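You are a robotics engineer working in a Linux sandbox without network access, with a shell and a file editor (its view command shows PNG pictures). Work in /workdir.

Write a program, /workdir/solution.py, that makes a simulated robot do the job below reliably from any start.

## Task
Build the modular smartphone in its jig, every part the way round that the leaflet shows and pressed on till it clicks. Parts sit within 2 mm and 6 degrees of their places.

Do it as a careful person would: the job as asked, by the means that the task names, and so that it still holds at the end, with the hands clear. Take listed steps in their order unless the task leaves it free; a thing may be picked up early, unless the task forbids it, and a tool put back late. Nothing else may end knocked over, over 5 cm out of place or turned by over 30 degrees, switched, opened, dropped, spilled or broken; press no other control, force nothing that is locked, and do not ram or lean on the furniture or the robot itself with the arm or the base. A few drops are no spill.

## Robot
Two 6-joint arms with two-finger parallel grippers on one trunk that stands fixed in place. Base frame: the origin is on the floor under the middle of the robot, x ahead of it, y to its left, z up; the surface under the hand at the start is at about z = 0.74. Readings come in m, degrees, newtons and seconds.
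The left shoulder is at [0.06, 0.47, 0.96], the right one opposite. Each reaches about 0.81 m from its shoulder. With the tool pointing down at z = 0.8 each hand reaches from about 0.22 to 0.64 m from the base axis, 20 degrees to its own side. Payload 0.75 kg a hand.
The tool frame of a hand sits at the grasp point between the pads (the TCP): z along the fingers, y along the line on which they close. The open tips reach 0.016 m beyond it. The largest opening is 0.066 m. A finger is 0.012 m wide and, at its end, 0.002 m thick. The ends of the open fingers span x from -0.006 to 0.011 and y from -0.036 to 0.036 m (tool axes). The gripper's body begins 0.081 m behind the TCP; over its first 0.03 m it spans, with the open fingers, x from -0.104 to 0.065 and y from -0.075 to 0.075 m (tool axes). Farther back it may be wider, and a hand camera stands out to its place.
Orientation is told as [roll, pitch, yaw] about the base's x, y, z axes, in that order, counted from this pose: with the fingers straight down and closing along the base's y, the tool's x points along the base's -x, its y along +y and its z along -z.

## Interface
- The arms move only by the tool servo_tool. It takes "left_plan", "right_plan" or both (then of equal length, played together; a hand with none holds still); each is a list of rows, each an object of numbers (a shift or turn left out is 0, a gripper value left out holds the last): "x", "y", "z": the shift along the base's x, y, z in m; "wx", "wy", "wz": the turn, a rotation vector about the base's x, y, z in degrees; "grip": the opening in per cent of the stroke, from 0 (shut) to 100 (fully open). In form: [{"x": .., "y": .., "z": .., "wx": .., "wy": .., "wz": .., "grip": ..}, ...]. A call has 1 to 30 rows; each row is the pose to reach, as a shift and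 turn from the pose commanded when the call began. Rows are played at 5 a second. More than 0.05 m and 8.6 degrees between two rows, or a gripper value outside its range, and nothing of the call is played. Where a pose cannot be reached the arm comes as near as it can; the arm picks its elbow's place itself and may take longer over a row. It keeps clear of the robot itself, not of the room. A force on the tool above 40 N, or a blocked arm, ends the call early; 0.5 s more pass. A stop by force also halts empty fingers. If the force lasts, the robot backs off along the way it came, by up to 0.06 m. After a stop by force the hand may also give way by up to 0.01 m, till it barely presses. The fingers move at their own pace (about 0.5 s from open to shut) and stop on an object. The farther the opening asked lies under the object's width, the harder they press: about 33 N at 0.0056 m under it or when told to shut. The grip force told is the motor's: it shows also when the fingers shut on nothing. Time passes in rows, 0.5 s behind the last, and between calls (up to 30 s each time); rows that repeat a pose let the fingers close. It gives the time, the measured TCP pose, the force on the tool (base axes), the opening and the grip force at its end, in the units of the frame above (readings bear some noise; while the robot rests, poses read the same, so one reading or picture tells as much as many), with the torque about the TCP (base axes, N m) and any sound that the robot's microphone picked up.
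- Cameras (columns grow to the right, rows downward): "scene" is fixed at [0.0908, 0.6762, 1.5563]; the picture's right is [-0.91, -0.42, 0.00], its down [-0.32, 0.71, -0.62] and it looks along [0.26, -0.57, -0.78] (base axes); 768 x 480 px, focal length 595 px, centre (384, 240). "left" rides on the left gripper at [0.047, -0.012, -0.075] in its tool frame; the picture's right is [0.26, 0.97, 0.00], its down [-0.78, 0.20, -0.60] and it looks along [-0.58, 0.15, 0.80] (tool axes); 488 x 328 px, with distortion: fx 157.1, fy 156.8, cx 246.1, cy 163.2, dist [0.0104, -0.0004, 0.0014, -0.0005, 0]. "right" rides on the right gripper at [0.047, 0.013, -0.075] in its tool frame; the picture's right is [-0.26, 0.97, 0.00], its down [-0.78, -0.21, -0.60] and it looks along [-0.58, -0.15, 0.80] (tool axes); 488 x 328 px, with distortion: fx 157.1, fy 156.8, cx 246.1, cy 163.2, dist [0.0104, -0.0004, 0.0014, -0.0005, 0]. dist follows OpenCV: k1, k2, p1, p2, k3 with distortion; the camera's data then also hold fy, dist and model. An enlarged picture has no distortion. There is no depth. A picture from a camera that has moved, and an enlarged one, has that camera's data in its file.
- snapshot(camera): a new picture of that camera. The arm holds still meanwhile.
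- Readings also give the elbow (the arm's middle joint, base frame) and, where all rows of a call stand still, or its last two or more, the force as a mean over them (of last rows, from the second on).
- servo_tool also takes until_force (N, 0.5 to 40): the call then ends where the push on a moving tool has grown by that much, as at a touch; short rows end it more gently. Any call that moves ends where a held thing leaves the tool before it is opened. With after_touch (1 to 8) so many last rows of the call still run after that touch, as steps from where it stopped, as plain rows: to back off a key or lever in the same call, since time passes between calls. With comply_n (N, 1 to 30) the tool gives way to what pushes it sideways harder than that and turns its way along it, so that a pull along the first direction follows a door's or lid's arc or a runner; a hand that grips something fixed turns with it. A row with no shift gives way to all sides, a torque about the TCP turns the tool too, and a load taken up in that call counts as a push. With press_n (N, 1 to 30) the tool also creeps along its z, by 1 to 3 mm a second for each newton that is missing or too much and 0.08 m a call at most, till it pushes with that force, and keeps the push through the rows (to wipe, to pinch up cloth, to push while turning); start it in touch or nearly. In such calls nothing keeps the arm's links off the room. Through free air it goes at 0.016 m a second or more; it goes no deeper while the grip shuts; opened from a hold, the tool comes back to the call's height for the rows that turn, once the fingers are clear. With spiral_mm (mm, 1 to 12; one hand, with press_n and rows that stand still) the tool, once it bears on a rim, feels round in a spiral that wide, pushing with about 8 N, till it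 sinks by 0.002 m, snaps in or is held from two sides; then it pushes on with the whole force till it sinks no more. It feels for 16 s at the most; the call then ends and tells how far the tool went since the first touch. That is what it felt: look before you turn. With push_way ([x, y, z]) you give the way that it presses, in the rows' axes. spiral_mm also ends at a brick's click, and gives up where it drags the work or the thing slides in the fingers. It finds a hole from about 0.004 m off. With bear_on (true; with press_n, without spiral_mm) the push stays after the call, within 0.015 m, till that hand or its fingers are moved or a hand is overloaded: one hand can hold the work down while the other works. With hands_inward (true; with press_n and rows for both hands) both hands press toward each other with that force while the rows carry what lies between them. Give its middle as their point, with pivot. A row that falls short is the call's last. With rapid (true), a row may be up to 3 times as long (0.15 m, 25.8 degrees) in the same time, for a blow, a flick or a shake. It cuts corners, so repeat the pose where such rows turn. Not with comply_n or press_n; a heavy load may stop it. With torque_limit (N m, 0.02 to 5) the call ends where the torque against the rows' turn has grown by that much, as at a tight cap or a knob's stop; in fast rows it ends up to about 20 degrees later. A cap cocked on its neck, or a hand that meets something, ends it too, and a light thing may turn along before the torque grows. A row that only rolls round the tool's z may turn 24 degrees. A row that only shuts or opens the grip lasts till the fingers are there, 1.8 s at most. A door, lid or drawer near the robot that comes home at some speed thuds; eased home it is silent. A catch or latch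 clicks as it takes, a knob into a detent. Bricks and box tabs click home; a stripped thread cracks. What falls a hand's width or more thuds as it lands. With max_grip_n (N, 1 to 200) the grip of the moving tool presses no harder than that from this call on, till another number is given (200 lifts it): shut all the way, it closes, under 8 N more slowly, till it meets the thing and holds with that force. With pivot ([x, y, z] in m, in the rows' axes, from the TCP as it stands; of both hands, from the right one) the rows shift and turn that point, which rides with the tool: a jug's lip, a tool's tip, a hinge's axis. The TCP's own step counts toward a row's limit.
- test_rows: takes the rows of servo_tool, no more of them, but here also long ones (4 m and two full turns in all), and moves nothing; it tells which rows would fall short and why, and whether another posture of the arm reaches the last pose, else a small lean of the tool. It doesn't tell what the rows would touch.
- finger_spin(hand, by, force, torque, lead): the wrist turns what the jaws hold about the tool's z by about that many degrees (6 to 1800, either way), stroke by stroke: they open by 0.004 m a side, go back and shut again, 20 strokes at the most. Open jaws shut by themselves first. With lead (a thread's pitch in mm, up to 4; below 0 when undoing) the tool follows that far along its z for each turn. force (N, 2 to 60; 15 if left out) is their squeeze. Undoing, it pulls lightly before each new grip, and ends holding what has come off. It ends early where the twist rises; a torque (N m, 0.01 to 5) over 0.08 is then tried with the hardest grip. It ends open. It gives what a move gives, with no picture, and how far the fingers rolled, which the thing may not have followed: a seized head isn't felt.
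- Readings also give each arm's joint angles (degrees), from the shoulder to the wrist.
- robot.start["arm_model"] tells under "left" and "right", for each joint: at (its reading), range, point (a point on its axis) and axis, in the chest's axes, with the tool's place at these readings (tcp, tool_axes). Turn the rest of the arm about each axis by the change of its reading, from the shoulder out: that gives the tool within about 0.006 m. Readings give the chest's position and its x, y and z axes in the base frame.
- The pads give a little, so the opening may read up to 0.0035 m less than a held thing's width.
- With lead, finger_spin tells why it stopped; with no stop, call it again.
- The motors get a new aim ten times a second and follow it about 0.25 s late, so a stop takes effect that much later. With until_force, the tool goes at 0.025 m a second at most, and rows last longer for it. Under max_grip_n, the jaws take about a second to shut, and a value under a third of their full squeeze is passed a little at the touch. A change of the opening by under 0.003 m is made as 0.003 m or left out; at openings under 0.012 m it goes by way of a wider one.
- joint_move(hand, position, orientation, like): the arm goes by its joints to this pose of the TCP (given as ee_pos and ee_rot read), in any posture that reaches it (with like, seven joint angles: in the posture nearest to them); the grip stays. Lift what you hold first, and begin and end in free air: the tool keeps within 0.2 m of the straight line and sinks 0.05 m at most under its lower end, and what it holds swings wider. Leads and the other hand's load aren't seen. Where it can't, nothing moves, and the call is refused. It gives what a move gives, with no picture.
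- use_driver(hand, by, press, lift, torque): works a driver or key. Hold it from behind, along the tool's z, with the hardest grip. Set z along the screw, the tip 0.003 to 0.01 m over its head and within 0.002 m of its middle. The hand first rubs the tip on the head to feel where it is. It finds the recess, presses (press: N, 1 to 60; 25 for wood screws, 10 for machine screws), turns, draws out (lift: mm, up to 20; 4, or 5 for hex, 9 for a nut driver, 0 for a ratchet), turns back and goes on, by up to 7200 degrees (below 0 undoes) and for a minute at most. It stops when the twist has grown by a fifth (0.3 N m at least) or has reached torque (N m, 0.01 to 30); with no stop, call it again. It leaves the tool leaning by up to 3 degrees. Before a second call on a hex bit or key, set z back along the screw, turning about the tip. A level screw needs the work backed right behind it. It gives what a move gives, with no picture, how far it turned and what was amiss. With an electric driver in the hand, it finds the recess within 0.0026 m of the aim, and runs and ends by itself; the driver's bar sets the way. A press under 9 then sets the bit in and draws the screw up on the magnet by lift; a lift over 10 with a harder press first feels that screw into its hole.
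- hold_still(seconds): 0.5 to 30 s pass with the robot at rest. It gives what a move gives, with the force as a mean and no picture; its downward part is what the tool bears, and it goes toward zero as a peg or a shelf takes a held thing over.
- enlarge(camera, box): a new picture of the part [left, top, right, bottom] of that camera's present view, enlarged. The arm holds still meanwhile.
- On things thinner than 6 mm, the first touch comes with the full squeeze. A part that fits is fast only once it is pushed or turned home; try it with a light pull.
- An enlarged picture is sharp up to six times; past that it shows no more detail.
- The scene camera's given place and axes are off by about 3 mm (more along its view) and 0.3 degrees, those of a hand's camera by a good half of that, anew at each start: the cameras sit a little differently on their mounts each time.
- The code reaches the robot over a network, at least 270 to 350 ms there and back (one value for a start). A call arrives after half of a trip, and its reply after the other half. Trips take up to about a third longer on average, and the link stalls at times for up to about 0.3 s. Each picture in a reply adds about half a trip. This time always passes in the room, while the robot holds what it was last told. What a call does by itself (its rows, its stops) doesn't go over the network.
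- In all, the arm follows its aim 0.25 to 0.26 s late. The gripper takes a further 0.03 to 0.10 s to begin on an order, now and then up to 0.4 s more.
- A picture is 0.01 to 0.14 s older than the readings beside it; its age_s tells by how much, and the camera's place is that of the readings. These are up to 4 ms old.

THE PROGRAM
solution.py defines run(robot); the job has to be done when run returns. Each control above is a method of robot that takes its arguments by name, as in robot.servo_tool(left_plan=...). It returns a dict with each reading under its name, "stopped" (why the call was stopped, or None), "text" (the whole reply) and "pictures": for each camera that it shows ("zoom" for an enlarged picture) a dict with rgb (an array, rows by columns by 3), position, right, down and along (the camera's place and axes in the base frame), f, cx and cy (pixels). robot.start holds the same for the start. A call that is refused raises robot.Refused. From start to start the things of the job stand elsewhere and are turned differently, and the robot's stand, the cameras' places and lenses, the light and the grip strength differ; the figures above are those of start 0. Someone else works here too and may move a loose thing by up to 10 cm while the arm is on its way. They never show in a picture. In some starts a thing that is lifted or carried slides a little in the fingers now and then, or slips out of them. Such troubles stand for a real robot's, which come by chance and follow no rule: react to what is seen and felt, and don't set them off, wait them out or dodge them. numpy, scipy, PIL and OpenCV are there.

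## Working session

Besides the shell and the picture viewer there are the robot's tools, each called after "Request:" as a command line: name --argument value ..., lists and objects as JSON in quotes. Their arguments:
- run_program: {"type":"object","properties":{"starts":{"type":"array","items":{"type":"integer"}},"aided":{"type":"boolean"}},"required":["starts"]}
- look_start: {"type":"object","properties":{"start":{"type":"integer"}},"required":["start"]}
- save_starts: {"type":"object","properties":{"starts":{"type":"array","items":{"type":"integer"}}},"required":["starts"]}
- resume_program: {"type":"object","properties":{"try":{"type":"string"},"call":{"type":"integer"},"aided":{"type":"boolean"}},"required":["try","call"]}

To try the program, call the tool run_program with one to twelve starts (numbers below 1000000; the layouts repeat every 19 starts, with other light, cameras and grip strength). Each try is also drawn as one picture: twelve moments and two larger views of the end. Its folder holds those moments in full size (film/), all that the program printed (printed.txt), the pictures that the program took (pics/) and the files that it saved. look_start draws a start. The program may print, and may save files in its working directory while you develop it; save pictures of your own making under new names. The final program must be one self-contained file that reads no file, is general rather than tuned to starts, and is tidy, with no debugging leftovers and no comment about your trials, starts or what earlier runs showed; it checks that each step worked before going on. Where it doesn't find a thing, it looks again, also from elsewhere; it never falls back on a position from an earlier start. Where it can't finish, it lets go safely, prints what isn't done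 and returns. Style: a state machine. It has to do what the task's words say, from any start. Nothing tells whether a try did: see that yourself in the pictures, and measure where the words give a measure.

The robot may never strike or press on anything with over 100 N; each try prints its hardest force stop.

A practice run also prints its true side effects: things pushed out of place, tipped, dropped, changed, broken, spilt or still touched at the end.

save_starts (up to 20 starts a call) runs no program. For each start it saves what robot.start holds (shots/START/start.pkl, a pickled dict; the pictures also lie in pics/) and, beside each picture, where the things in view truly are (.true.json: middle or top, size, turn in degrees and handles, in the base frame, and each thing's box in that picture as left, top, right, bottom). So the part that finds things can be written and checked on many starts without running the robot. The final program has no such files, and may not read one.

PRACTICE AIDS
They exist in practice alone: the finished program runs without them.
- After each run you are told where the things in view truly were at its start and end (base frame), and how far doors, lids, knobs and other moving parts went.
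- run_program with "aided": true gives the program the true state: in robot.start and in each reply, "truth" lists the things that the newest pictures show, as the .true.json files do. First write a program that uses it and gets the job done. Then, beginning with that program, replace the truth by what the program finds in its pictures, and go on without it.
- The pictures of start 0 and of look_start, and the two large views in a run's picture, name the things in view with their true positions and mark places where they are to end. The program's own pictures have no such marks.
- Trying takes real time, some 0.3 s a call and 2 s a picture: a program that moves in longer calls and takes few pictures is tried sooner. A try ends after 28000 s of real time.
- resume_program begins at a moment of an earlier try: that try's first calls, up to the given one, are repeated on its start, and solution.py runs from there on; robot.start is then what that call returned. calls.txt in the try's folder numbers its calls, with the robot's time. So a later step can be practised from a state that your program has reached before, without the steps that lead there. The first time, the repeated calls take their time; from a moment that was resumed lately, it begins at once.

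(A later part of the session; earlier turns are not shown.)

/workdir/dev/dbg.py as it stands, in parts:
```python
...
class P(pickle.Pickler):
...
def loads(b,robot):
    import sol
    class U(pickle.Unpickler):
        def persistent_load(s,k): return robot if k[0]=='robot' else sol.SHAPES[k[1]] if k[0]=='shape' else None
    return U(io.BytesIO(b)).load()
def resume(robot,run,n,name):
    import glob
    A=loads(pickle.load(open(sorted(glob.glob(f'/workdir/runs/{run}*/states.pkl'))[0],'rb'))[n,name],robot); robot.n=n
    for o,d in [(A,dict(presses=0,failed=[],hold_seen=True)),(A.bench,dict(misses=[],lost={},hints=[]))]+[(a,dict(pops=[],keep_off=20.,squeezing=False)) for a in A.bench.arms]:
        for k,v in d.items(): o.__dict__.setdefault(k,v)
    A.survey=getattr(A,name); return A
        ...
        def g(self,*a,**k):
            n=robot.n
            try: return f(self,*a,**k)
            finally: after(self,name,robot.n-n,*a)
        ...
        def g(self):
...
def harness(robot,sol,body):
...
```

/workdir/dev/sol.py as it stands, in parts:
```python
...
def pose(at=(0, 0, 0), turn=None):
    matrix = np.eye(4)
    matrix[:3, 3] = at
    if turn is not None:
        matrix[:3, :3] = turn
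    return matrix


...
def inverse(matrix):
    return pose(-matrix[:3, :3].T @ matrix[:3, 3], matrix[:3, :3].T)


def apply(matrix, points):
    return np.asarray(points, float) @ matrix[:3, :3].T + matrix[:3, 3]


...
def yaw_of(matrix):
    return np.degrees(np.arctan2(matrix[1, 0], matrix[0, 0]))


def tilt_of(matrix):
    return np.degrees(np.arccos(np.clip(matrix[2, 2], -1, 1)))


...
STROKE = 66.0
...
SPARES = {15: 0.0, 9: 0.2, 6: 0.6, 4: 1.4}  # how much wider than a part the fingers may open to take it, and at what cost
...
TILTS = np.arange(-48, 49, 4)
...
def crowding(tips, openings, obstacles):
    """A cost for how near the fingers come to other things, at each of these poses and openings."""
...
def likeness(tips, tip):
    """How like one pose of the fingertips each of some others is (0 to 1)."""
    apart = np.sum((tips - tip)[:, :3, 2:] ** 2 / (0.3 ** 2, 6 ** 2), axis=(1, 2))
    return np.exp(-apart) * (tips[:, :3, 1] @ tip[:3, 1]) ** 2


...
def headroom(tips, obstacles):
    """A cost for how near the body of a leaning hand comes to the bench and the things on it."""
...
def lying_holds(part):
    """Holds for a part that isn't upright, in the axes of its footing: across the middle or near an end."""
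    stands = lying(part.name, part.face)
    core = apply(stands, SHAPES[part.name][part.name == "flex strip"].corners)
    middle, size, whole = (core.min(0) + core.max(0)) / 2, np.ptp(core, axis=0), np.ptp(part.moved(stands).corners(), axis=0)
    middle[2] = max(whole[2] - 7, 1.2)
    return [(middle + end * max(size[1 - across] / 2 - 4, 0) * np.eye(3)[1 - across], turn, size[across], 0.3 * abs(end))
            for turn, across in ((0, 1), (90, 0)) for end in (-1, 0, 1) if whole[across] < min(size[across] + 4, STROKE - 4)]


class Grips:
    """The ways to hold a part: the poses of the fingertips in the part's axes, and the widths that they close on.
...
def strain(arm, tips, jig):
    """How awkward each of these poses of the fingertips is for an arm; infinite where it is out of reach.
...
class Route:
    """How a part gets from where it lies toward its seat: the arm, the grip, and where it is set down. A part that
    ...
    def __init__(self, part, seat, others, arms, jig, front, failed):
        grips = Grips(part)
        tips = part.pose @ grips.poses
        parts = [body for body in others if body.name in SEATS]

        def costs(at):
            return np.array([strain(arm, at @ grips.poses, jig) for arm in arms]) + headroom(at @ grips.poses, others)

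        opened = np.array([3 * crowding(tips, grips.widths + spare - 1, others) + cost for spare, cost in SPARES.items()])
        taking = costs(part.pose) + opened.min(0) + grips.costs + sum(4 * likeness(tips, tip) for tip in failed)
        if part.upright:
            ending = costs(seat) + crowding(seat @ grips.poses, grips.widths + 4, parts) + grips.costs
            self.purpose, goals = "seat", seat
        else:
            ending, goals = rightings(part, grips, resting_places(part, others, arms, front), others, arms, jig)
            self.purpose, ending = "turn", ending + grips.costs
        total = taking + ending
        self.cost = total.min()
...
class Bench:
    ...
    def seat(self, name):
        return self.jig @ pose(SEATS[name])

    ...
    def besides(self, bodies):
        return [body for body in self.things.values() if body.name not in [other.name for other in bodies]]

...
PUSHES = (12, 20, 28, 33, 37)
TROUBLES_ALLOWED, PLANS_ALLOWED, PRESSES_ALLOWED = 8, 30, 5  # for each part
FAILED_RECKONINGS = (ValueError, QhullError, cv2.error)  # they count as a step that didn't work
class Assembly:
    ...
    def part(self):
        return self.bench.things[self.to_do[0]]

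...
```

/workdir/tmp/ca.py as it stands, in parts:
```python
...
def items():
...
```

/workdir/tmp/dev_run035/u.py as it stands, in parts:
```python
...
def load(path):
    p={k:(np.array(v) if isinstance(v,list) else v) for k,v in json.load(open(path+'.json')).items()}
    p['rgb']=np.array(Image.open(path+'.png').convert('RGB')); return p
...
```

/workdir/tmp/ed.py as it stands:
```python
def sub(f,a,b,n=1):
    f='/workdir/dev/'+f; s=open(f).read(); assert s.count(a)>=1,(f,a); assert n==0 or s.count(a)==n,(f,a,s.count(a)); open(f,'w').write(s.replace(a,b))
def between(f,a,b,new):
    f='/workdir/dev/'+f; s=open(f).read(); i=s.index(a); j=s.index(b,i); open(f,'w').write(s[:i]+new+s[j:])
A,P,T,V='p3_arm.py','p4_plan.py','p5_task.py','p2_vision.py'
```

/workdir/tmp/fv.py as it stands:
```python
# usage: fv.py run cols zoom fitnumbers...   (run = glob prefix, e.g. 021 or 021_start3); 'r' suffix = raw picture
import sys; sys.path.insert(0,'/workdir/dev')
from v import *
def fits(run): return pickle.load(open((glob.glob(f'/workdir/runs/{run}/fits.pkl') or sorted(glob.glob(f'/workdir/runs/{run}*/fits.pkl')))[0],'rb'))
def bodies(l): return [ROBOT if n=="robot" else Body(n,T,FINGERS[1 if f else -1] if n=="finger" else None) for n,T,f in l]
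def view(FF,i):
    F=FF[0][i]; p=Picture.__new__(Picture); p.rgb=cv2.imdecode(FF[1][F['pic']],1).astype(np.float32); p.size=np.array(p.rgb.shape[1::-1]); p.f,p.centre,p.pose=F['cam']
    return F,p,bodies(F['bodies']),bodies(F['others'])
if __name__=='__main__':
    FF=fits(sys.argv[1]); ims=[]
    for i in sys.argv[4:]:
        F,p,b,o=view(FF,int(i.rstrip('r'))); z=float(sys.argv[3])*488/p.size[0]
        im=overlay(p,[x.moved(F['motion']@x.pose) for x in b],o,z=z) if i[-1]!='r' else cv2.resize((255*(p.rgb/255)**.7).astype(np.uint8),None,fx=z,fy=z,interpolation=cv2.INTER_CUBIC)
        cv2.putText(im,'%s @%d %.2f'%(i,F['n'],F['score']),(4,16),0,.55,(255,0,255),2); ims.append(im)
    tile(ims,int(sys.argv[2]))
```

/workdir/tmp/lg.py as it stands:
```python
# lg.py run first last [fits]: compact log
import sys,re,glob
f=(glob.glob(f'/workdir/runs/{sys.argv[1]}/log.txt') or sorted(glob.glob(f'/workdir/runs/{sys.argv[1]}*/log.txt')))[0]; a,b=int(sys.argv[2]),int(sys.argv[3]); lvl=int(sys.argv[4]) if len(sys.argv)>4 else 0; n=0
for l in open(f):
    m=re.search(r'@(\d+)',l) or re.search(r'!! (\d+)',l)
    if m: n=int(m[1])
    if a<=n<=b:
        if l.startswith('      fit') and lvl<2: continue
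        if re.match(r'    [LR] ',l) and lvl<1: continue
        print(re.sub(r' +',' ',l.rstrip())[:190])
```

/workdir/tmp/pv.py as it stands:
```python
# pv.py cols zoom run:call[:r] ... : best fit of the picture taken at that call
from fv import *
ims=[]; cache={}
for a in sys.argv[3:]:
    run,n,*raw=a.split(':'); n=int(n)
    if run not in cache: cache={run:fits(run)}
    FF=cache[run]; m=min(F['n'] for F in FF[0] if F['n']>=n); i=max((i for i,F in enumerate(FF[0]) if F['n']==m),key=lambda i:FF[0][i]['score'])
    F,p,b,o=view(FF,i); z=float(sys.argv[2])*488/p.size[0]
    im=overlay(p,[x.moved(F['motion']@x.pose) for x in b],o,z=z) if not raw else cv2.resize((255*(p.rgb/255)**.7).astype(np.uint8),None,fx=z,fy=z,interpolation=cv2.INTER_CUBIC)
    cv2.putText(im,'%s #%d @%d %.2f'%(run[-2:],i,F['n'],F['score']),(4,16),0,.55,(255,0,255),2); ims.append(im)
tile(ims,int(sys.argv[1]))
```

View /workdir/tmp/a.png

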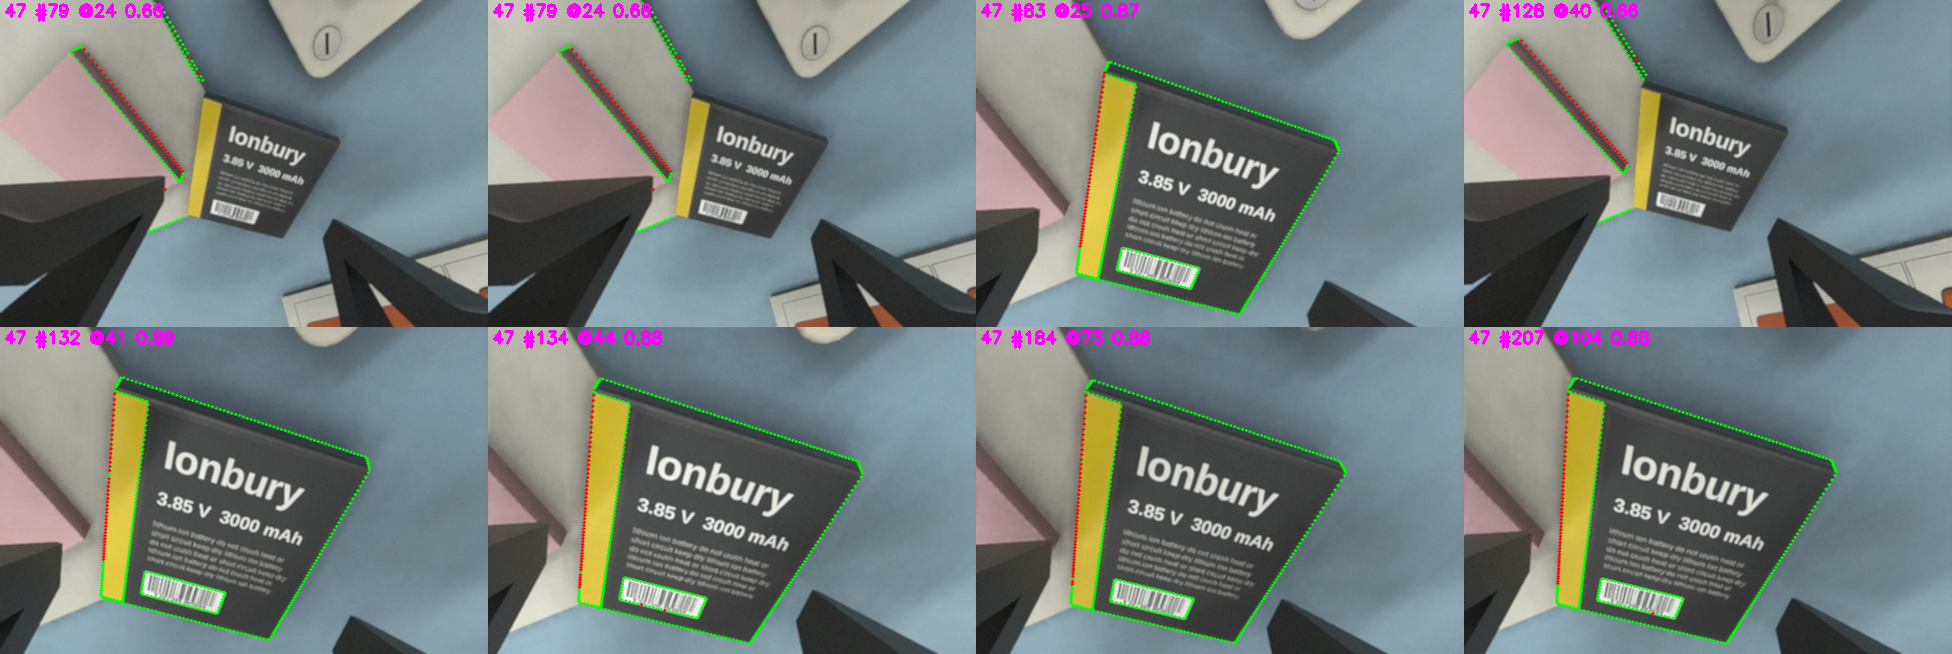

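```bash
cd /workdir; cat tmp/rb.py | head -20; cat > tmp/gc.py <<'E'
# gc.py run call: cost table of the grips at a plan state
import sys; sys.path.insert(0,'/workdir/dev')
from v import *
import dbg
class R: start=None; Refused=Exception
def state(run,n,name='plan'): return dbg.loads(pickle.load(open(f'/workdir/runs/{run}/states.pkl','rb'))[n,name],R)
if __name__=='__main__':
  A=state(sys.argv[1],int(sys.argv[2])); b=A.bench; part=A.part; others=b.besides([part]); g=Grips(part); tips=part.pose@g.poses
  print(part.name,part.pose[:3,3],yaw_of(part.pose),tilt_of(part.pose),'in jig',apply(inverse(b.jig),part.middle),len(A.failed))
  cr=np.array([3*crowding(tips,g.widths+s-1,others)+c for s,c in SPARES.items()]); f=sum(4*likeness(tips,t) for t in A.failed)+0*g.costs
  for arm in b.arms:
    s=strain(arm,tips,b.jig)+headroom(tips,others); tot=s+cr.min(0)+g.costs+f; n=len(TILTS)*2
    for h in range(len(tot)//n):
        k=h*n+tot[h*n:h*n+n].argmin(); print(arm.side,'hold',h,'w %.0f tilt %d strain %.1f crowd'%(g.widths[k],TILTS[k%len(TILTS)],s[k]),cr[:,k].round(1),'cost %.1f failed %.1f total %.1f'%(g.costs[k],f[k],tot[k]))
E
mv tmp/gc.py tmp/gcost.py; python tmp/gcost.py 038_start47 19;  python tmp/gcost.py 038_start47 96; for r in 038_start47 038_start31; do grep -n "route\|TROUBLE\|DROP\|== plan" runs/$r/log.txt | tail -n 26 | cut -c1-170 | sed 's/  */ /g'; done
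```

```text
# rb.py: poses at which the arm was held back from the robot's body, and how near the hand and wrist then were to it
import sys; sys.path.insert(0,'/workdir/dev')
from v import *
import re
class R: start=pickle.load(open('shots/0/start.pkl','rb'))
for f in sorted(glob.glob('runs/0[23]*/log.txt')):
    ns=[int(m[1]) for m in re.finditer(r"!! (\d+) .*robot's body",open(f).read())]
    if not ns or not glob.glob(f[:-3]+'pkl'): continue
    st,log=pickle.load(open(f[:-3]+'pkl','rb')); R.start=st; seen=[]
    for n,name,k,r in log:
        if n in ns and name=='servo_tool':
            side='left' if 'left_plan' in k else 'right'
            try: a=Arm(R,side)
            except Exception: R.start=dict(st,pictures=pickle.load(open('shots/0/start.pkl','rb'))['pictures']); a=Arm(R,side)
            a.read(r); tip=a.tip
            if any(np.linalg.norm(tip[:3,3]-s)<15 for s in seen): continue
            seen.append(tip[:3,3]); h=distance(hand_at(tip),[KEEP_OUT])
            ax=[distance(apply(tip,[(0,0,-z)]),[KEEP_OUT])[0] for z in (100,140,180,215)]
            print(f[5:16],n,side[0],tip[:3,3].round(),'tilt %.0f'%(180-tilt_of(tip)),'hand %.0f'%h.min(),HAND_POINTS[h.argmin()],'axis',np.round(ax),'x-axis',tip[:3,0].round(1),re.search(r'short by [\d.]+',r['text'])[0] if 'short by' in r['text'] else '')
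battery [500.92   3.95 745.24] 35.269798547660606 2.3625459068395256 in jig [137.46  72.79  -9.96] 0
left hold 0 w 60 tilt -48 strain inf crowd [0.  0.2 0.6 1.4] cost 3.0 failed 0.0 total inf
left hold 1 w 60 tilt -48 strain inf crowd [0.  0.2 0.6 1.4] cost 4.5 failed 0.0 total inf
left hold 2 w 60 tilt -48 strain inf crowd [0.  0.2 0.6 1.4] cost 4.5 failed 0.0 total inf
left hold 3 w 56 tilt -16 strain 1.4 crowd [2.1 0.2 0.6 1.4] cost 0.0 failed 0.0 total 1.6
left hold 4 w 56 tilt -16 strain 1.4 crowd [6.7 0.6 0.6 1.4] cost 1.5 failed 0.0 total 3.5
left hold 5 w 56 tilt -12 strain 1.0 crowd [0.  0.2 0.6 1.4] cost 1.5 failed 0.0 total 2.5
right hold 0 w 60 tilt -20 strain 1.8 crowd [0.  0.2 0.6 1.4] cost 3.0 failed 0.0 total 4.8
right hold 1 w 60 tilt -20 strain 1.8 crowd [0.  0.2 0.6 1.4] cost 4.5 failed 0.0 total 6.3
right hold 2 w 60 tilt 24 strain 2.1 crowd [0.  0.2 0.6 1.4] cost 4.5 failed 0.0 total 6.6
right hold 3 w 56 tilt -48 strain inf crowd [3.8 3.9 2.4 1.7] cost 0.0 failed 0.0 total inf
right hold 4 w 56 tilt -48 strain inf crowd [11.5 11.4  5.6  3.6] cost 1.5 failed 0.0 total inf
right hold 5 w 56 tilt -48 strain inf crowd [0.3 0.4 0.6 1.4] cost 1.5 failed 0.0 total inf
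battery [503.99   0.47 744.31] 33.20864468338508 0.5373651143620867 in jig [141.03  75.96 -10.88] 3
left hold 0 w 60 tilt -48 strain inf crowd [0.  0.2 0.6 1.4] cost 3.0 failed 0.0 total inf
left hold 1 w 60 tilt -48 strain inf crowd [0.  0.2 0.6 1.4] cost 4.5 failed 0.0 total inf
left hold 2 w 60 tilt -48 strain inf crowd [0.  0.2 0.6 1.4] cost 4.5 failed 0.0 total inf
left hold 3 w 56 tilt 32 strain 3.2 crowd [1.4 0.2 0.6 1.4] cost 0.0 failed 3.7 total 7.2
left hold 4 w 56 tilt 32 strain 3.2 crowd [8.4 0.5 0.6 1.4] cost 1.5 failed 2.3 total 7.6
left hold 5 w 56 tilt 32 strain 3.2 crowd [0.  0.2 0.6 1.4] cost 1.5 failed 2.7 total 7.5
right hold 0 w 60 tilt -20 strain 1.6 crowd [0.  0.2 0.6 1.4] cost 3.0 failed 0.0 total 4.6
right hold 1 w 60 tilt -16 strain 1.5 crowd [0.  0.2 0.6 1.4] cost 4.5 failed 0.0 total 6.0
right hold 2 w 60 tilt -20 strain 1.8 crowd [0.  0.2 0.6 1.4] cost 4.5 failed 0.0 total 6.3
right hold 3 w 56 tilt -48 strain inf crowd [7.4 7.7 4.3 2.8] cost 0.0 failed 0.0 total inf
right hold 4 w 56 tilt -48 strain inf crowd [18.9  5.4  1.8  1.5] cost 1.5 failed 0.0 total inf
right hold 5 w 56 tilt -48 strain inf crowd [1.2 1.4 0.8 1.4] cost 1.5 failed 0.0 total inf
872: route left tilt 12 width 9.0 + 15 cost 1.4 seat from [362.67 -72.93 752. ] yaw -102 tilt 0
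887:DROP red camera [393.12 121.93 791.64]
1035:== plan ['red camera'] @426 t=977
1036: route left tilt 36 width 9.0 + 6 cost 53.2 turn [445.73 -36.64 758.6 ] lean 90 hand 54 from [365.63 140.41 745.28] yaw -82 tilt 180
1053: TROUBLE the hand doesn't come to its place
1110:== plan ['red camera'] @438 t=1018
1111: route left tilt 36 width 9.0 + 6 cost 56.9 turn [445.73 -36.64 758.6 ] lean 90 hand 54 from [365.56 140.58 745.19] yaw -82 tilt 180
1122: TROUBLE the hand doesn't come to its place
1149:== plan ['red camera'] @462 t=1104
1150: route left tilt 4 width 9.0 + 6 cost 57.6 rest [351.32 73.1 745.44] lean 180 hand 4 from [365.62 140.89 745.46] yaw -83 tilt 180
1167: TROUBLE the hand doesn't come to its place
1223:== plan ['red camera'] @474 t=1144
1224: route left tilt 36 width 9.0 + 6 cost 61.0 turn [445.73 -37.82 758.6 ] lean 90 hand 54 from [365.61 140.48 745.25] yaw -83 tilt 180
1239: TROUBLE the hand doesn't come to its place
1295:== plan ['red camera'] @485 t=1183
1296: route left tilt 0 width 9.0 + 6 cost 61.7 rest [351.32 73.1 745.44] lean 180 hand 0 from [365.51 140.54 745.23] yaw -83 tilt 180
1308: TROUBLE the hand doesn't come to its place
1335:== plan ['red camera'] @512 t=1272
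1336: route left tilt 34 width 9.0 + 6 cost 62.9 turn [445.73 -37.75 758.6 ] lean 90 hand 54 from [365.4 140.87 745.59] yaw -82 tilt 177
1348: TROUBLE the hand doesn't come to its place
1404:== plan ['red camera'] @526 t=1319
1405: route left tilt 16 width 9.0 + 6 cost 65.1 rest [351.32 73.17 745.44] lean 180 hand 16 from [365.49 140.59 745.25] yaw -83 tilt 180
1426: TROUBLE the hand doesn't come to its place
1482:== plan ['red camera'] @536 t=1357
1483: route left tilt 4 width 9.0 + 9 cost 67.3 rest [351.32 73.17 745.44] lean 180 hand 4 from [365.55 140.48 745.18] yaw -82 tilt 180
1507: TROUBLE the hand doesn't come to its place
1013: route left tilt 16 width 9.0 + 15 cost 1.9 seat from [360.47 -85.82 752. ] yaw -77 tilt 0
1030:DROP red camera [386.88 88.15 793.85]
1178:== plan ['red camera'] @385 t=892
1179: route left tilt 18 width 9.0 + 6 cost 68.0 turn [428.15 -25.5 758.16] lean 85 hand 47 from [364.46 79.85 746.35] yaw 8 tilt 132
1203: TROUBLE the fingers didn't close on the part
1252:== plan ['red camera'] @415 t=965
1253: route left tilt 40 width 9.0 + 15 cost 54.5 turn [428.53 -25.62 758.38] lean 90 hand 50 from [365.76 78.56 745.16] yaw -0 tilt 180
1266: TROUBLE the arm falls short
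1271: TROUBLE the arm falls short
1319:== plan ['red camera'] @427 t=1006
1320: route right tilt 40 width 9.0 + 15 cost 58.6 turn [428.53 -25.62 758.38] lean 90 hand 50 from [365.69 78.77 745.3 ] yaw 0 tilt 180
1342: TROUBLE the hand doesn't come to its place
1399:== plan ['red camera'] @448 t=1076
1400: route left tilt 14 width 9.0 + 4 cost 70.0 turn [428.15 -25.5 758.16] lean 85 hand 47 from [365.2 77.19 746.74] yaw -81 tilt 140
1412:== plan ['red camera'] @452 t=1091
1413: route left tilt 8 width 9.0 + 15 cost 59.2 rest [424.22 -14.31 757.44] lean 180 hand 8 from [365.72 79.45 745.44] yaw -90 tilt 180
1432: TROUBLE the hand doesn't come to its place
1459:== plan ['red camera'] @476 t=1170
1460: route left tilt 12 width 9.0 + 15 cost 62.8 rest [418.22 -14.77 757.44] lean 180 hand 12 from [365.88 78.53 745.82] yaw -90 tilt 180
1478: TROUBLE the hand doesn't come to its place
1526:== plan ['red camera'] @489 t=1212
1527: route right tilt 40 width 9.0 + 15 cost 62.9 turn [428.53 -26.07 758.38] lean 90 hand 50 from [365.77 78.66 745.23] yaw -90 tilt 180
1545: TROUBLE the hand doesn't come to its place
1595:== plan ['red camera'] @506 t=1274
1596: route left tilt 12 width 9.0 + 15 cost 65.2 rest [418.22 -14.77 757.44] lean 180 hand 12 from [365.79 78.8 745.25] yaw 180 tilt 180
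1611: TROUBLE the hand doesn't come to its place
```

```bash
cd /workdir; python tmp/gcost.py 038_start47 426 | grep left; python tmp/lg.py 038_start47 426 545 1 | grep "settle\|route" | cut -c1-110; python tmp/lg.py 038_start31 385 515 1 | grep "settle\|route\|!!\|grip" | cut -c1-190; grep -n "^TIP_\|^FINGERS\b\|^FINGERS =" -A3 dev/p1_models.tpl | cut -c1-220; grep -n '"jig": ' -A4 dev/p1_models.tpl | cut -c1-250; cd tmp; python pv.py 4 1 038_start47:431 038_start47:467 038_start47:489 038_start47:540 038_start31:390 038_start31:433 038_start31:456 038_start31:481
```

```text
left hold 0 w 9 tilt 20 strain 2.7 crowd [68.2 62.3 49.6 36.4] cost 0.3 failed 0.0 total 39.3
left hold 1 w 9 tilt 20 strain 2.4 crowd [68.1 62.3 50.6 37.2] cost 0.0 failed 0.0 total 39.6
left hold 2 w 9 tilt 20 strain 2.2 crowd [68.1 62.3 51.6 38. ] cost 0.3 failed 0.0 total 40.6
left hold 3 w 9 tilt 24 strain 1.8 crowd [11.3  8.9  8.1  8.1] cost 0.3 failed 0.0 total 10.2
left hold 4 w 9 tilt 8 strain 0.3 crowd [16.2 13.2 12.2 13. ] cost 0.0 failed 0.0 total 12.5
left hold 5 w 9 tilt 12 strain 0.5 crowd [18.9 15.6 14.7 15.5] cost 0.3 failed 0.0 total 15.5
 route left tilt 36 width 9.0 + 6 cost 53.2 turn [445.73 -36.64 758.6 ] lean 90 hand 54 from [365.63 140.41 74
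 L settle @431 (2) [ 0.1 -1.14 -0.44 -0.75 0.12 -0.3 ] Fz -0.2 open 14.9 r 452
 L settle @433 (1) [ 1.43 -0.66 5.5 0.34 -1.39 0.31] Fz 11.4 open 15.6 r 452
 route left tilt 36 width 9.0 + 6 cost 56.9 turn [445.73 -36.64 758.6 ] lean 90 hand 54 from [365.56 140.58 74
 L settle @442 (1) [ 0.97 0.04 1.12 0.43 0.19 -0.16] Fz -0.1 open 14.9 r 451
 L settle @444 (1) [ 0.55 -0.71 7.6 0.39 -0.27 0.53] Fz 11.8 open 13.7 r 451
 route left tilt 4 width 9.0 + 6 cost 57.6 rest [351.32 73.1 745.44] lean 180 hand 4 from [365.62 140.89 745.4
 L settle @468 (1) [-0.29 0.04 0.2 0.85 1.24 0.28] Fz 0.9 open 14.6 r 448
 L settle @470 (1) [-0. -2.52 9.51 -0.18 -0.07 -0.08] Fz 12.4 open 13.4 r 450
 route left tilt 36 width 9.0 + 6 cost 61.0 turn [445.73 -37.82 758.6 ] lean 90 hand 54 from [365.61 140.48 74
 L settle @478 (1) [-0.98 -0.53 -0.35 0.06 0.19 -0.35] Fz -0.6 open 15.4 r 450
 L settle @481 (2) [-0.37 -1.85 5.99 -0.35 -0.69 0.02] Fz 14.9 open 14.2 r 451
 route left tilt 0 width 9.0 + 6 cost 61.7 rest [351.32 73.1 745.44] lean 180 hand 0 from [365.51 140.54 745.2
 L settle @495 (7) [ 1.62 -1.76 3.24 -0. 0.41 0.38] Fz 9.7 open 14.6 r 451
 route left tilt 34 width 9.0 + 6 cost 62.9 turn [445.73 -37.75 758.6 ] lean 90 hand 54 from [365.4 140.87 745
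 L settle @520 (2) [-0.7 -0.67 0.67 -0.13 -0.21 -0.06] Fz -1.1 open 14.9 r 450
 L settle @522 (1) [-1.25 -0.29 6.07 -0.93 -0.49 0.51] Fz 9.8 open 14.2 r 450
 route left tilt 16 width 9.0 + 6 cost 65.1 rest [351.32 73.17 745.44] lean 180 hand 16 from [365.49 140.59 74
 L settle @530 (1) [ 0.16 0.31 0.57 -0.02 0.12 -0.04] Fz -0.1 open 15.4 r 450
 L settle @532 (1) [ 0.22 -0.78 9.86 -0.07 -0.75 -0.35] Fz 16.0 open 13.9 r 451
 route left tilt 4 width 9.0 + 9 cost 67.3 rest [351.32 73.17 745.44] lean 180 hand 4 from [365.55 140.48 745.
 L settle @540 (1) [-0.2 0.91 1.14 -0.64 -0.69 0.06] Fz 0.0 open 18.5 r 447
 L settle @542 (1) [-0.58 -0.61 9.52 -0.32 0.3 0.22] Fz 14.9 open 16.8 r 449
 route left tilt 18 width 9.0 + 6 cost 68.0 turn [428.15 -25.5 758.16] lean 85 hand 47 from [364.46 79.85 746.35] yaw 8 tilt 132
 L settle @390 (2) [-1.62 -0.62 0.3 -0.32 -0. 0.18] Fz -0.2 open 14.6 r 495
 L settle @409 (18) [-2.59 -2.13 -0.05 0.23 -0.48 -0.31] Fz 3.7 open 14.3 r 495
 L grip @410 (1) [363.5 77.4 746.1] Fz 2.9 open 3.6 r 496
 L grip @411 (1) [363.7 77.3 746.29] Fz 2.6 open 8.7 r 496
 route left tilt 40 width 9.0 + 15 cost 54.5 turn [428.53 -25.62 758.38] lean 90 hand 50 from [365.76 78.56 745.16] yaw -0 tilt 180
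 !! 421 None ["left hand out of reach, approached as far as the arm can: row 5 (row 5: the arm would meet the robot's body; short by 0.005 m and 1.0 degrees)"]
 L settle @421 (3) [ 9.85 6.38 3.87 0.2 -0.82 1.33] Fz 8.7 open 24.4 r 499
 !! 423 None ["left hand out of reach, approached as far as the arm can: row 1 (row 1: the arm would meet the robot's body; short by 0.003 m and 0.0 degrees)"]
 route right tilt 40 width 9.0 + 15 cost 58.6 turn [428.53 -25.62 758.38] lean 90 hand 50 from [365.69 78.77 745.3 ] yaw 0 tilt 180
 R settle @435 (3) [ 0.07 -1.22 -0.99 -0.17 0.17 -0.09] Fz -0.6 open 23.8 r 628
 R settle @442 (6) [-1.17 1.74 3.04 -0. -0.73 -0.1 ] Fz 9.0 open 23.0 r 630
 route left tilt 14 width 9.0 + 4 cost 70.0 turn [428.15 -25.5 758.16] lean 85 hand 47 from [365.2 77.19 746.74] yaw -81 tilt 140
 route left tilt 8 width 9.0 + 15 cost 59.2 rest [424.22 -14.31 757.44] lean 180 hand 8 from [365.72 79.45 745.44] yaw -90 tilt 180
 L settle @457 (2) [-0.1 -1.19 -0.29 -0.27 -0.75 -0.14] Fz 1.1 open 23.8 r 496
 L settle @459 (1) [-1.14 -1.44 7.78 -0.26 0.29 0.03] Fz 10.8 open 24.4 r 496
 route left tilt 12 width 9.0 + 15 cost 62.8 rest [418.22 -14.77 757.44] lean 180 hand 12 from [365.88 78.53 745.82] yaw -90 tilt 180
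 L settle @482 (1) [-0.05 -1.08 0.12 -0.44 0.08 0.9 ] Fz -0.2 open 23.8 r 495
 L settle @485 (2) [-0.06 -3.6 8.86 -0.27 -0.12 -0.08] Fz 13.1 open 23.8 r 497
 route right tilt 40 width 9.0 + 15 cost 62.9 turn [428.53 -26.07 758.38] lean 90 hand 50 from [365.77 78.66 745.23] yaw -90 tilt 180
 R settle @495 (1) [ 0.72 -1.43 0.41 -0.15 -0.01 0. ] Fz -0.7 open 23.8 r 629
 R settle @499 (3) [-0.65 1. 4.54 -0.34 -0.65 0.22] Fz 8.4 open 24.9 r 630
 R grip @500 (1) [364.86 82.18 746.84] Fz 4.7 open 29.7 r 631
 route left tilt 12 width 9.0 + 15 cost 65.2 rest [418.22 -14.77 757.44] lean 180 hand 12 from [365.79 78.8 745.25] yaw 180 tilt 180
 L settle @510 (1) [-0.17 -0.16 0.74 0.09 0.11 -0.2 ] Fz 3.1 open 24.4 r 497
 L settle @512 (1) [ 0.22 -0.02 10.51 0.34 0.28 0.52] Fz 14.9 open 24.1 r 498
162:TIP_X, TIP_Z, TIP_WIDTH = <tipx=2.5>, 16.0, <tipw=10.14>
163-
164-
165-def finger_shape(side):
--
175:FINGERS = {side: finger_shape(side) for side in (-1, 1)}
176-
177-
178-# A part may lie upright, upside down, or on one of its sides.
```

View /workdir/tmp/a.png

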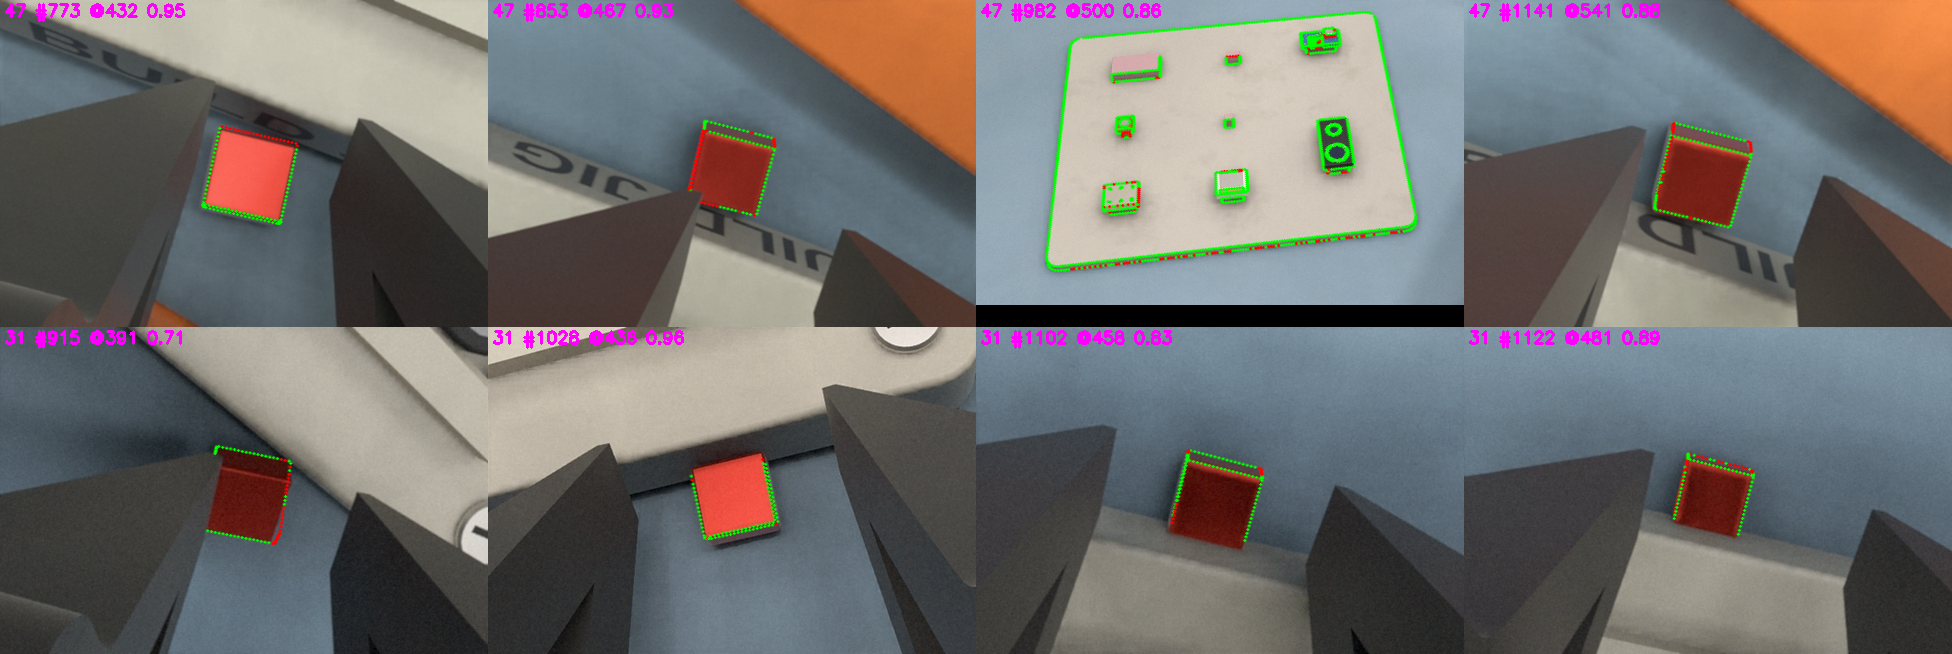

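```bash
cd /workdir/tmp; python - <<'E'
from ed import *
sub(P,'''    """Holds for a part that isn't upright, in the axes of its footing: across the middle or near an end."""''',
'''    """Holds for a part that isn't upright, in the axes of its footing: across the middle,
    near an end, or at the very end where it lies against a wall."""''')
sub(P,'''    return [(middle + end * max(size[1 - across] / 2 - 4, 0) * np.eye(3)[1 - across], turn, size[across], 0.3 * abs(end))
            for turn, across in ((0, 1), (90, 0)) for end in (-1, 0, 1) if whole[across] < min(size[across] + 4, STROKE - 4)]''',
'''    ends = [(0, 0, 0)] + [(end, short, cost) for end in (-1, 1) for short, cost in ((4, 0.3), (0, 2))]
    return [(middle + end * max(size[1 - across] / 2 - short, 0) * np.eye(3)[1 - across], turn, size[across], cost)
            for turn, across in ((0, 1), (90, 0)) for end, short, cost in ends if whole[across] < min(size[across] + 4, STROKE - 4)]''')
sub(P,"/ (0.3 ** 2, 6 ** 2), axis","/ (0.5 ** 2, 6 ** 2), axis")
sub(P,"sum(4 * likeness(tips, tip) for tip in failed)","sum(6 * likeness(tips, tip) for tip in failed)")
sub(T,"PRESSES_ALLOWED = 8, 30, 5","PRESSES_ALLOWED = 11, 36, 5")
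E
sed -i 's/4\*likeness/6*likeness/' gcost.py; cat >> gcost.py <<'E'
  t=time.time(); r=Route(part,b.seat(part.name),others,b.arms,b.jig,b.front,A.failed); T=part.pose@r.grip
  print('route',r.arm.side,r.purpose,'cost %.1f tilt %.0f width %.0f +%d'%(r.cost,180-tilt_of(T),r.width,r.spare),'tip in jig',apply(inverse(b.jig),T[:3,3]),'axis',(inverse(b.jig)@T)[:3,2],'%.0f s'%(time.time()-t))
E
cd ..; python tmp/gcost.py 038_start47 426 | grep -v right\ h;  for n in 415 476; do python tmp/gcost.py 038_start31 $n | grep -v " hold "; done; for n in 35 62; do python tmp/gcost.py 038_start47 $n | tail -n 1; done; grep -n '"jig"' -A3 dev/sol.py | head -8 | cut -c1-200
```

```text
red camera [365.63 140.41 745.28] -82.47217772177953 179.97537893628447 in jig [  0.67 -61.99 -14.85] 0
left hold 0 w 9 tilt 20 strain 2.4 crowd [68.1 62.3 50.6 37.2] cost 0.0 failed 0.0 total 39.6
left hold 1 w 9 tilt 20 strain 2.7 crowd [68.2 62.3 49.6 36.4] cost 0.3 failed 0.0 total 39.3
left hold 2 w 9 tilt 24 strain 2.8 crowd [67.5 60.6 41.5 29.5] cost 2.0 failed 0.0 total 34.3
left hold 3 w 9 tilt 20 strain 2.2 crowd [68.1 62.3 51.6 38. ] cost 0.3 failed 0.0 total 40.6
left hold 4 w 9 tilt 16 strain 0.9 crowd [66.1 66.3 54.6 45.9] cost 2.0 failed 0.0 total 48.8
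left hold 5 w 9 tilt 8 strain 0.3 crowd [16.2 13.2 12.2 13. ] cost 0.0 failed 0.0 total 12.5
left hold 6 w 9 tilt 24 strain 1.8 crowd [11.3  8.9  8.1  8.1] cost 0.3 failed 0.0 total 10.2
left hold 7 w 9 tilt 4 strain 0.2 crowd [0.1 0.2 0.6 1.4] cost 2.0 failed 0.0 total 2.3
left hold 8 w 9 tilt 12 strain 0.5 crowd [18.9 15.6 14.7 15.5] cost 0.3 failed 0.0 total 15.5
left hold 9 w 9 tilt 8 strain 0.3 crowd [55.7 49.8 47.3 46.2] cost 2.0 failed 0.0 total 48.5
route left rest cost 50.1 tilt 4 width 9 +15 tip in jig [  1.16 -65.79 -16.6 ] axis [-0.01  0.07 -1.  ] 12 s
red camera [365.76  78.56 745.16] -0.4455432861273008 179.58444645685668 in jig [ 67.14 -60.11 -14.97] 1
route left rest cost 50.8 tilt 4 width 9 +15 tip in jig [ 67.09 -65.26 -16.75] axis [-0.01 -0.06 -1.  ] 12 s
red camera [365.88  78.53 745.82] -90.18154863027725 179.631941499357 in jig [ 67.18 -60.   -14.31] 4
route left rest cost 54.3 tilt 16 width 9 +15 tip in jig [ 67.15 -67.01 -14.98] axis [-0.   -0.28 -0.96] 12 s
route left seat cost 7.2 tilt 18 width 56 +9 tip in jig [142.01  76.17  -9.83] axis [ 0.28  0.14 -0.95] 3 s
route left seat cost 10.0 tilt 18 width 56 +6 tip in jig [147.17  79.62  -9.68] axis [ 0.27  0.13 -0.95] 3 s
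238:SHAPES["jig"] = jig_shape()
239-SHAPES.update({name: board_shape(name) for name in BOARDS})
240:SIZES.update({name: SHAPES[name][0].corners.max(0) * (2, 2, 1) for name in ("jig", *BOARDS)})
241-
242-# The fingertips' straight ends, in the tool's axes.
243-TIP_X, TIP_Z, TIP_WIDTH = 2.5, 16.0, 10.14
--
1284:LANDMARKS, LOOSE = ("jig", *BOARDS), ("back shell", "battery")
```

```bash
cd /workdir; cat dev/mk.sh; grep -n "at the very end" dev/p4_plan.py; grep -n "ALLOWED = " dev/p5_task.py; dev/mk.sh 038_start47 426 plan; cat solution.py | tail -n 8; ls runs/038_start47
```

```text
#!/bin/bash
# mk.sh [run call state]: builds sol.py and a logging solution.py
cd /workdir; python dev/build.py
if [ -n "$1" ]; then B="dbg.resume(robot,'$1',$2,'$3').run()"; else B="Assembly(robot).run()"; fi
cat > solution.py <<EOT
import sys; sys.path.insert(0,'/workdir/dev')
import dbg, sol
from sol import *
def run(robot): dbg.harness(robot,sol,body)
def body(robot): $B
EOT
81:    near an end, or at the very end where it lies against a wall."""
268:TROUBLES_ALLOWED, PLANS_ALLOWED, PRESSES_ALLOWED = 11, 36, 5  # for each part
import sys; sys.path.insert(0,'/workdir/dev')
import dbg, sol
from sol import *
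def run(robot): dbg.harness(robot,sol,body)
def body(robot): dbg.resume(robot,'038_start47',426,'plan').run()
calls.txt
film
film.png
fits.pkl
log.pkl
log.txt
pics
printed.txt
solution.py
states.pkl
```

```bash
cd /workdir; cat > solution.py <<'E'
import sys,os; sys.path.insert(0,'/workdir/dev')
import dbg, sol
from sol import *
def run(robot): dbg.harness(robot,sol,body)
def body(robot):
    run,n=('038_start47',426) if 'start47' in os.getcwd() else ('038_start31',385)
    A=dbg.resume(robot,run,n,'plan'); A.to_do=A.to_do[:1]; A.run()
E
```

```text
(no output)
```

Request:
resume_program --try "038_start47" --call 426 --aided true

```text
start 47: the program ran to its end; ended at 1341 s after 147 calls; force stops 0; side effects: none; picture: runs/039_start47/film.png
truly, at the start (base frame, m): slim black battery middle [0.497, 0.001, 0.748], turned 34.0 degrees; green logic board middle [0.487, 0.407, 0.754], turned -58.0 degrees; blue socket board middle [0.375, 0.331, 0.755], turned -58.0 degrees; large silver camera middle [0.368, -0.013, 0.755], turned -102.0 degrees; gold camera middle [0.4, 0.423, 0.755], turned -58.0 degrees; small red camera middle [0.356, -0.072, 0.755], turned -102.0 degrees; grey earpiece middle [0.427, 0.369, 0.754], turned -58.0 degrees; black speaker box middle [0.423, -0.142, 0.755], turned -102.0 degrees; white card reader middle [0.368, 0.474, 0.754], turned -58.0 degrees; purple headphone module middle [0.349, -0.131, 0.755], turned -102.0 degrees; copper vibration module middle [0.459, 0.46, 0.754], turned -58.0 degrees; chip shield middle [0.427, 0.511, 0.754], turned -58.0 degrees; amber flex strip middle [0.294, -0.059, 0.755], turned -102.0 degrees; orange back shell middle [0.307, 0.144, 0.751], turned -102.0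 degrees; black lens bezel middle [0.322, 0.415, 0.754], turned -58.0 degrees; smartphone frame middle [0.423, 0.14, 0.757], turned -90.0 degrees
truly, at the end (base frame, m): slim black battery middle [0.423, 0.14, 0.761], turned -90.0 degrees; green logic board middle [0.413, 0.185, 0.76], turned -90.0 degrees; blue socket board middle [0.375, 0.331, 0.755], turned -58.0 degrees; large silver camera middle [0.445, 0.202, 0.762], turned -91.0 degrees; gold camera middle [0.445, 0.182, 0.761], turned -91.0 degrees; small red camera middle [0.4, 0.206, 0.761], turned 90.0 degrees; grey earpiece middle [0.422, 0.206, 0.761], turned -90.0 degrees; black speaker box middle [0.424, -0.144, 0.755], turned -102.0 degrees; white card reader middle [0.368, 0.474, 0.754], turned -58.0 degrees; purple headphone module middle [0.35, -0.133, 0.755], turned -102.0 degrees; copper vibration module middle [0.459, 0.46, 0.754], turned -58.0 degrees; chip shield middle [0.427, 0.511, 0.754], turned -58.0 degrees; amber flex strip middle [0.296, -0.061, 0.755], turned -102.0 degrees; orange back shell middle [0.306, 0.144, 0.751], turned -102.0 degrees; black lens bezel middle [0.322, 0.415, 0.754], turned -58.0 degrees; module board middle [0.372, -0.077, 0.746], turned -102.0 degrees
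red camera: clicked into its seat
The phone is built.
```

Request:
resume_program --try "038_start31" --call 385 --aided true

```text
start 31: the program ran to its end; ended at 1212 s after 120 calls; force stops 0; side effects: none; picture: runs/040_start31/film.png
truly, at the start (base frame, m): slim black battery middle [0.605, -0.091, 0.743], turned 28.0 degrees; green logic board middle [0.408, 0.3, 0.754], turned -114.0 degrees; blue socket board middle [0.283, 0.351, 0.755], turned -114.0 degrees; large silver camera middle [0.341, -0.03, 0.755], turned -77.0 degrees; gold camera middle [0.374, 0.381, 0.755], turned -114.0 degrees; small red camera middle [0.355, -0.089, 0.755], turned -77.0 degrees; grey earpiece middle [0.344, 0.329, 0.754], turned -114.0 degrees; black speaker box middle [0.445, -0.124, 0.755], turned -77.0 degrees; white card reader middle [0.398, 0.436, 0.754], turned -114.0 degrees; purple headphone module middle [0.373, -0.146, 0.755], turned -77.0 degrees; chip shield middle [0.462, 0.407, 0.754], turned -114.0 degrees; amber flex strip middle [0.293, -0.103, 0.755], turned -77.0 degrees; orange back shell middle [0.287, 0.134, 0.751], turned -95.0 degrees; black lens bezel middle [0.324, 0.442, 0.754], turned -114.0 degrees; module board middle [0.369, -0.085, 0.746], turned -77.0 degrees; smartphone frame middle [0.423, 0.14, 0.757], turned -90.0 degrees
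truly, at the end (base frame, m): slim black battery middle [0.423, 0.14, 0.761], turned -90.0 degrees; green logic board middle [0.413, 0.185, 0.76], turned -90.0 degrees; blue socket board middle [0.283, 0.351, 0.755], turned -114.0 degrees; large silver camera middle [0.445, 0.202, 0.762], turned -90.0 degrees; gold camera middle [0.445, 0.182, 0.761], turned -90.0 degrees; small red camera middle [0.4, 0.206, 0.761], turned 179.0 degrees; grey earpiece middle [0.422, 0.207, 0.761], turned -89.0 degrees; black speaker box middle [0.445, -0.124, 0.755], turned -77.0 degrees; white card reader middle [0.399, 0.436, 0.754], turned -114.0 degrees; purple headphone module middle [0.373, -0.146, 0.755], turned -77.0 degrees; copper vibration module middle [0.438, 0.352, 0.754], turned -114.0 degrees; chip shield middle [0.462, 0.407, 0.754], turned -114.0 degrees; amber flex strip middle [0.293, -0.103, 0.755], turned -77.0 degrees; orange back shell middle [0.287, 0.134, 0.751], turned -95.0 degrees; black lens bezel middle [0.324, 0.442, 0.754], turned -114.0 degrees; module board middle [0.369, -0.085, 0.746], turned -77.0 degrees
red camera: the fingers didn't close on the part
red camera: clicked into its seat
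The phone is built.
```

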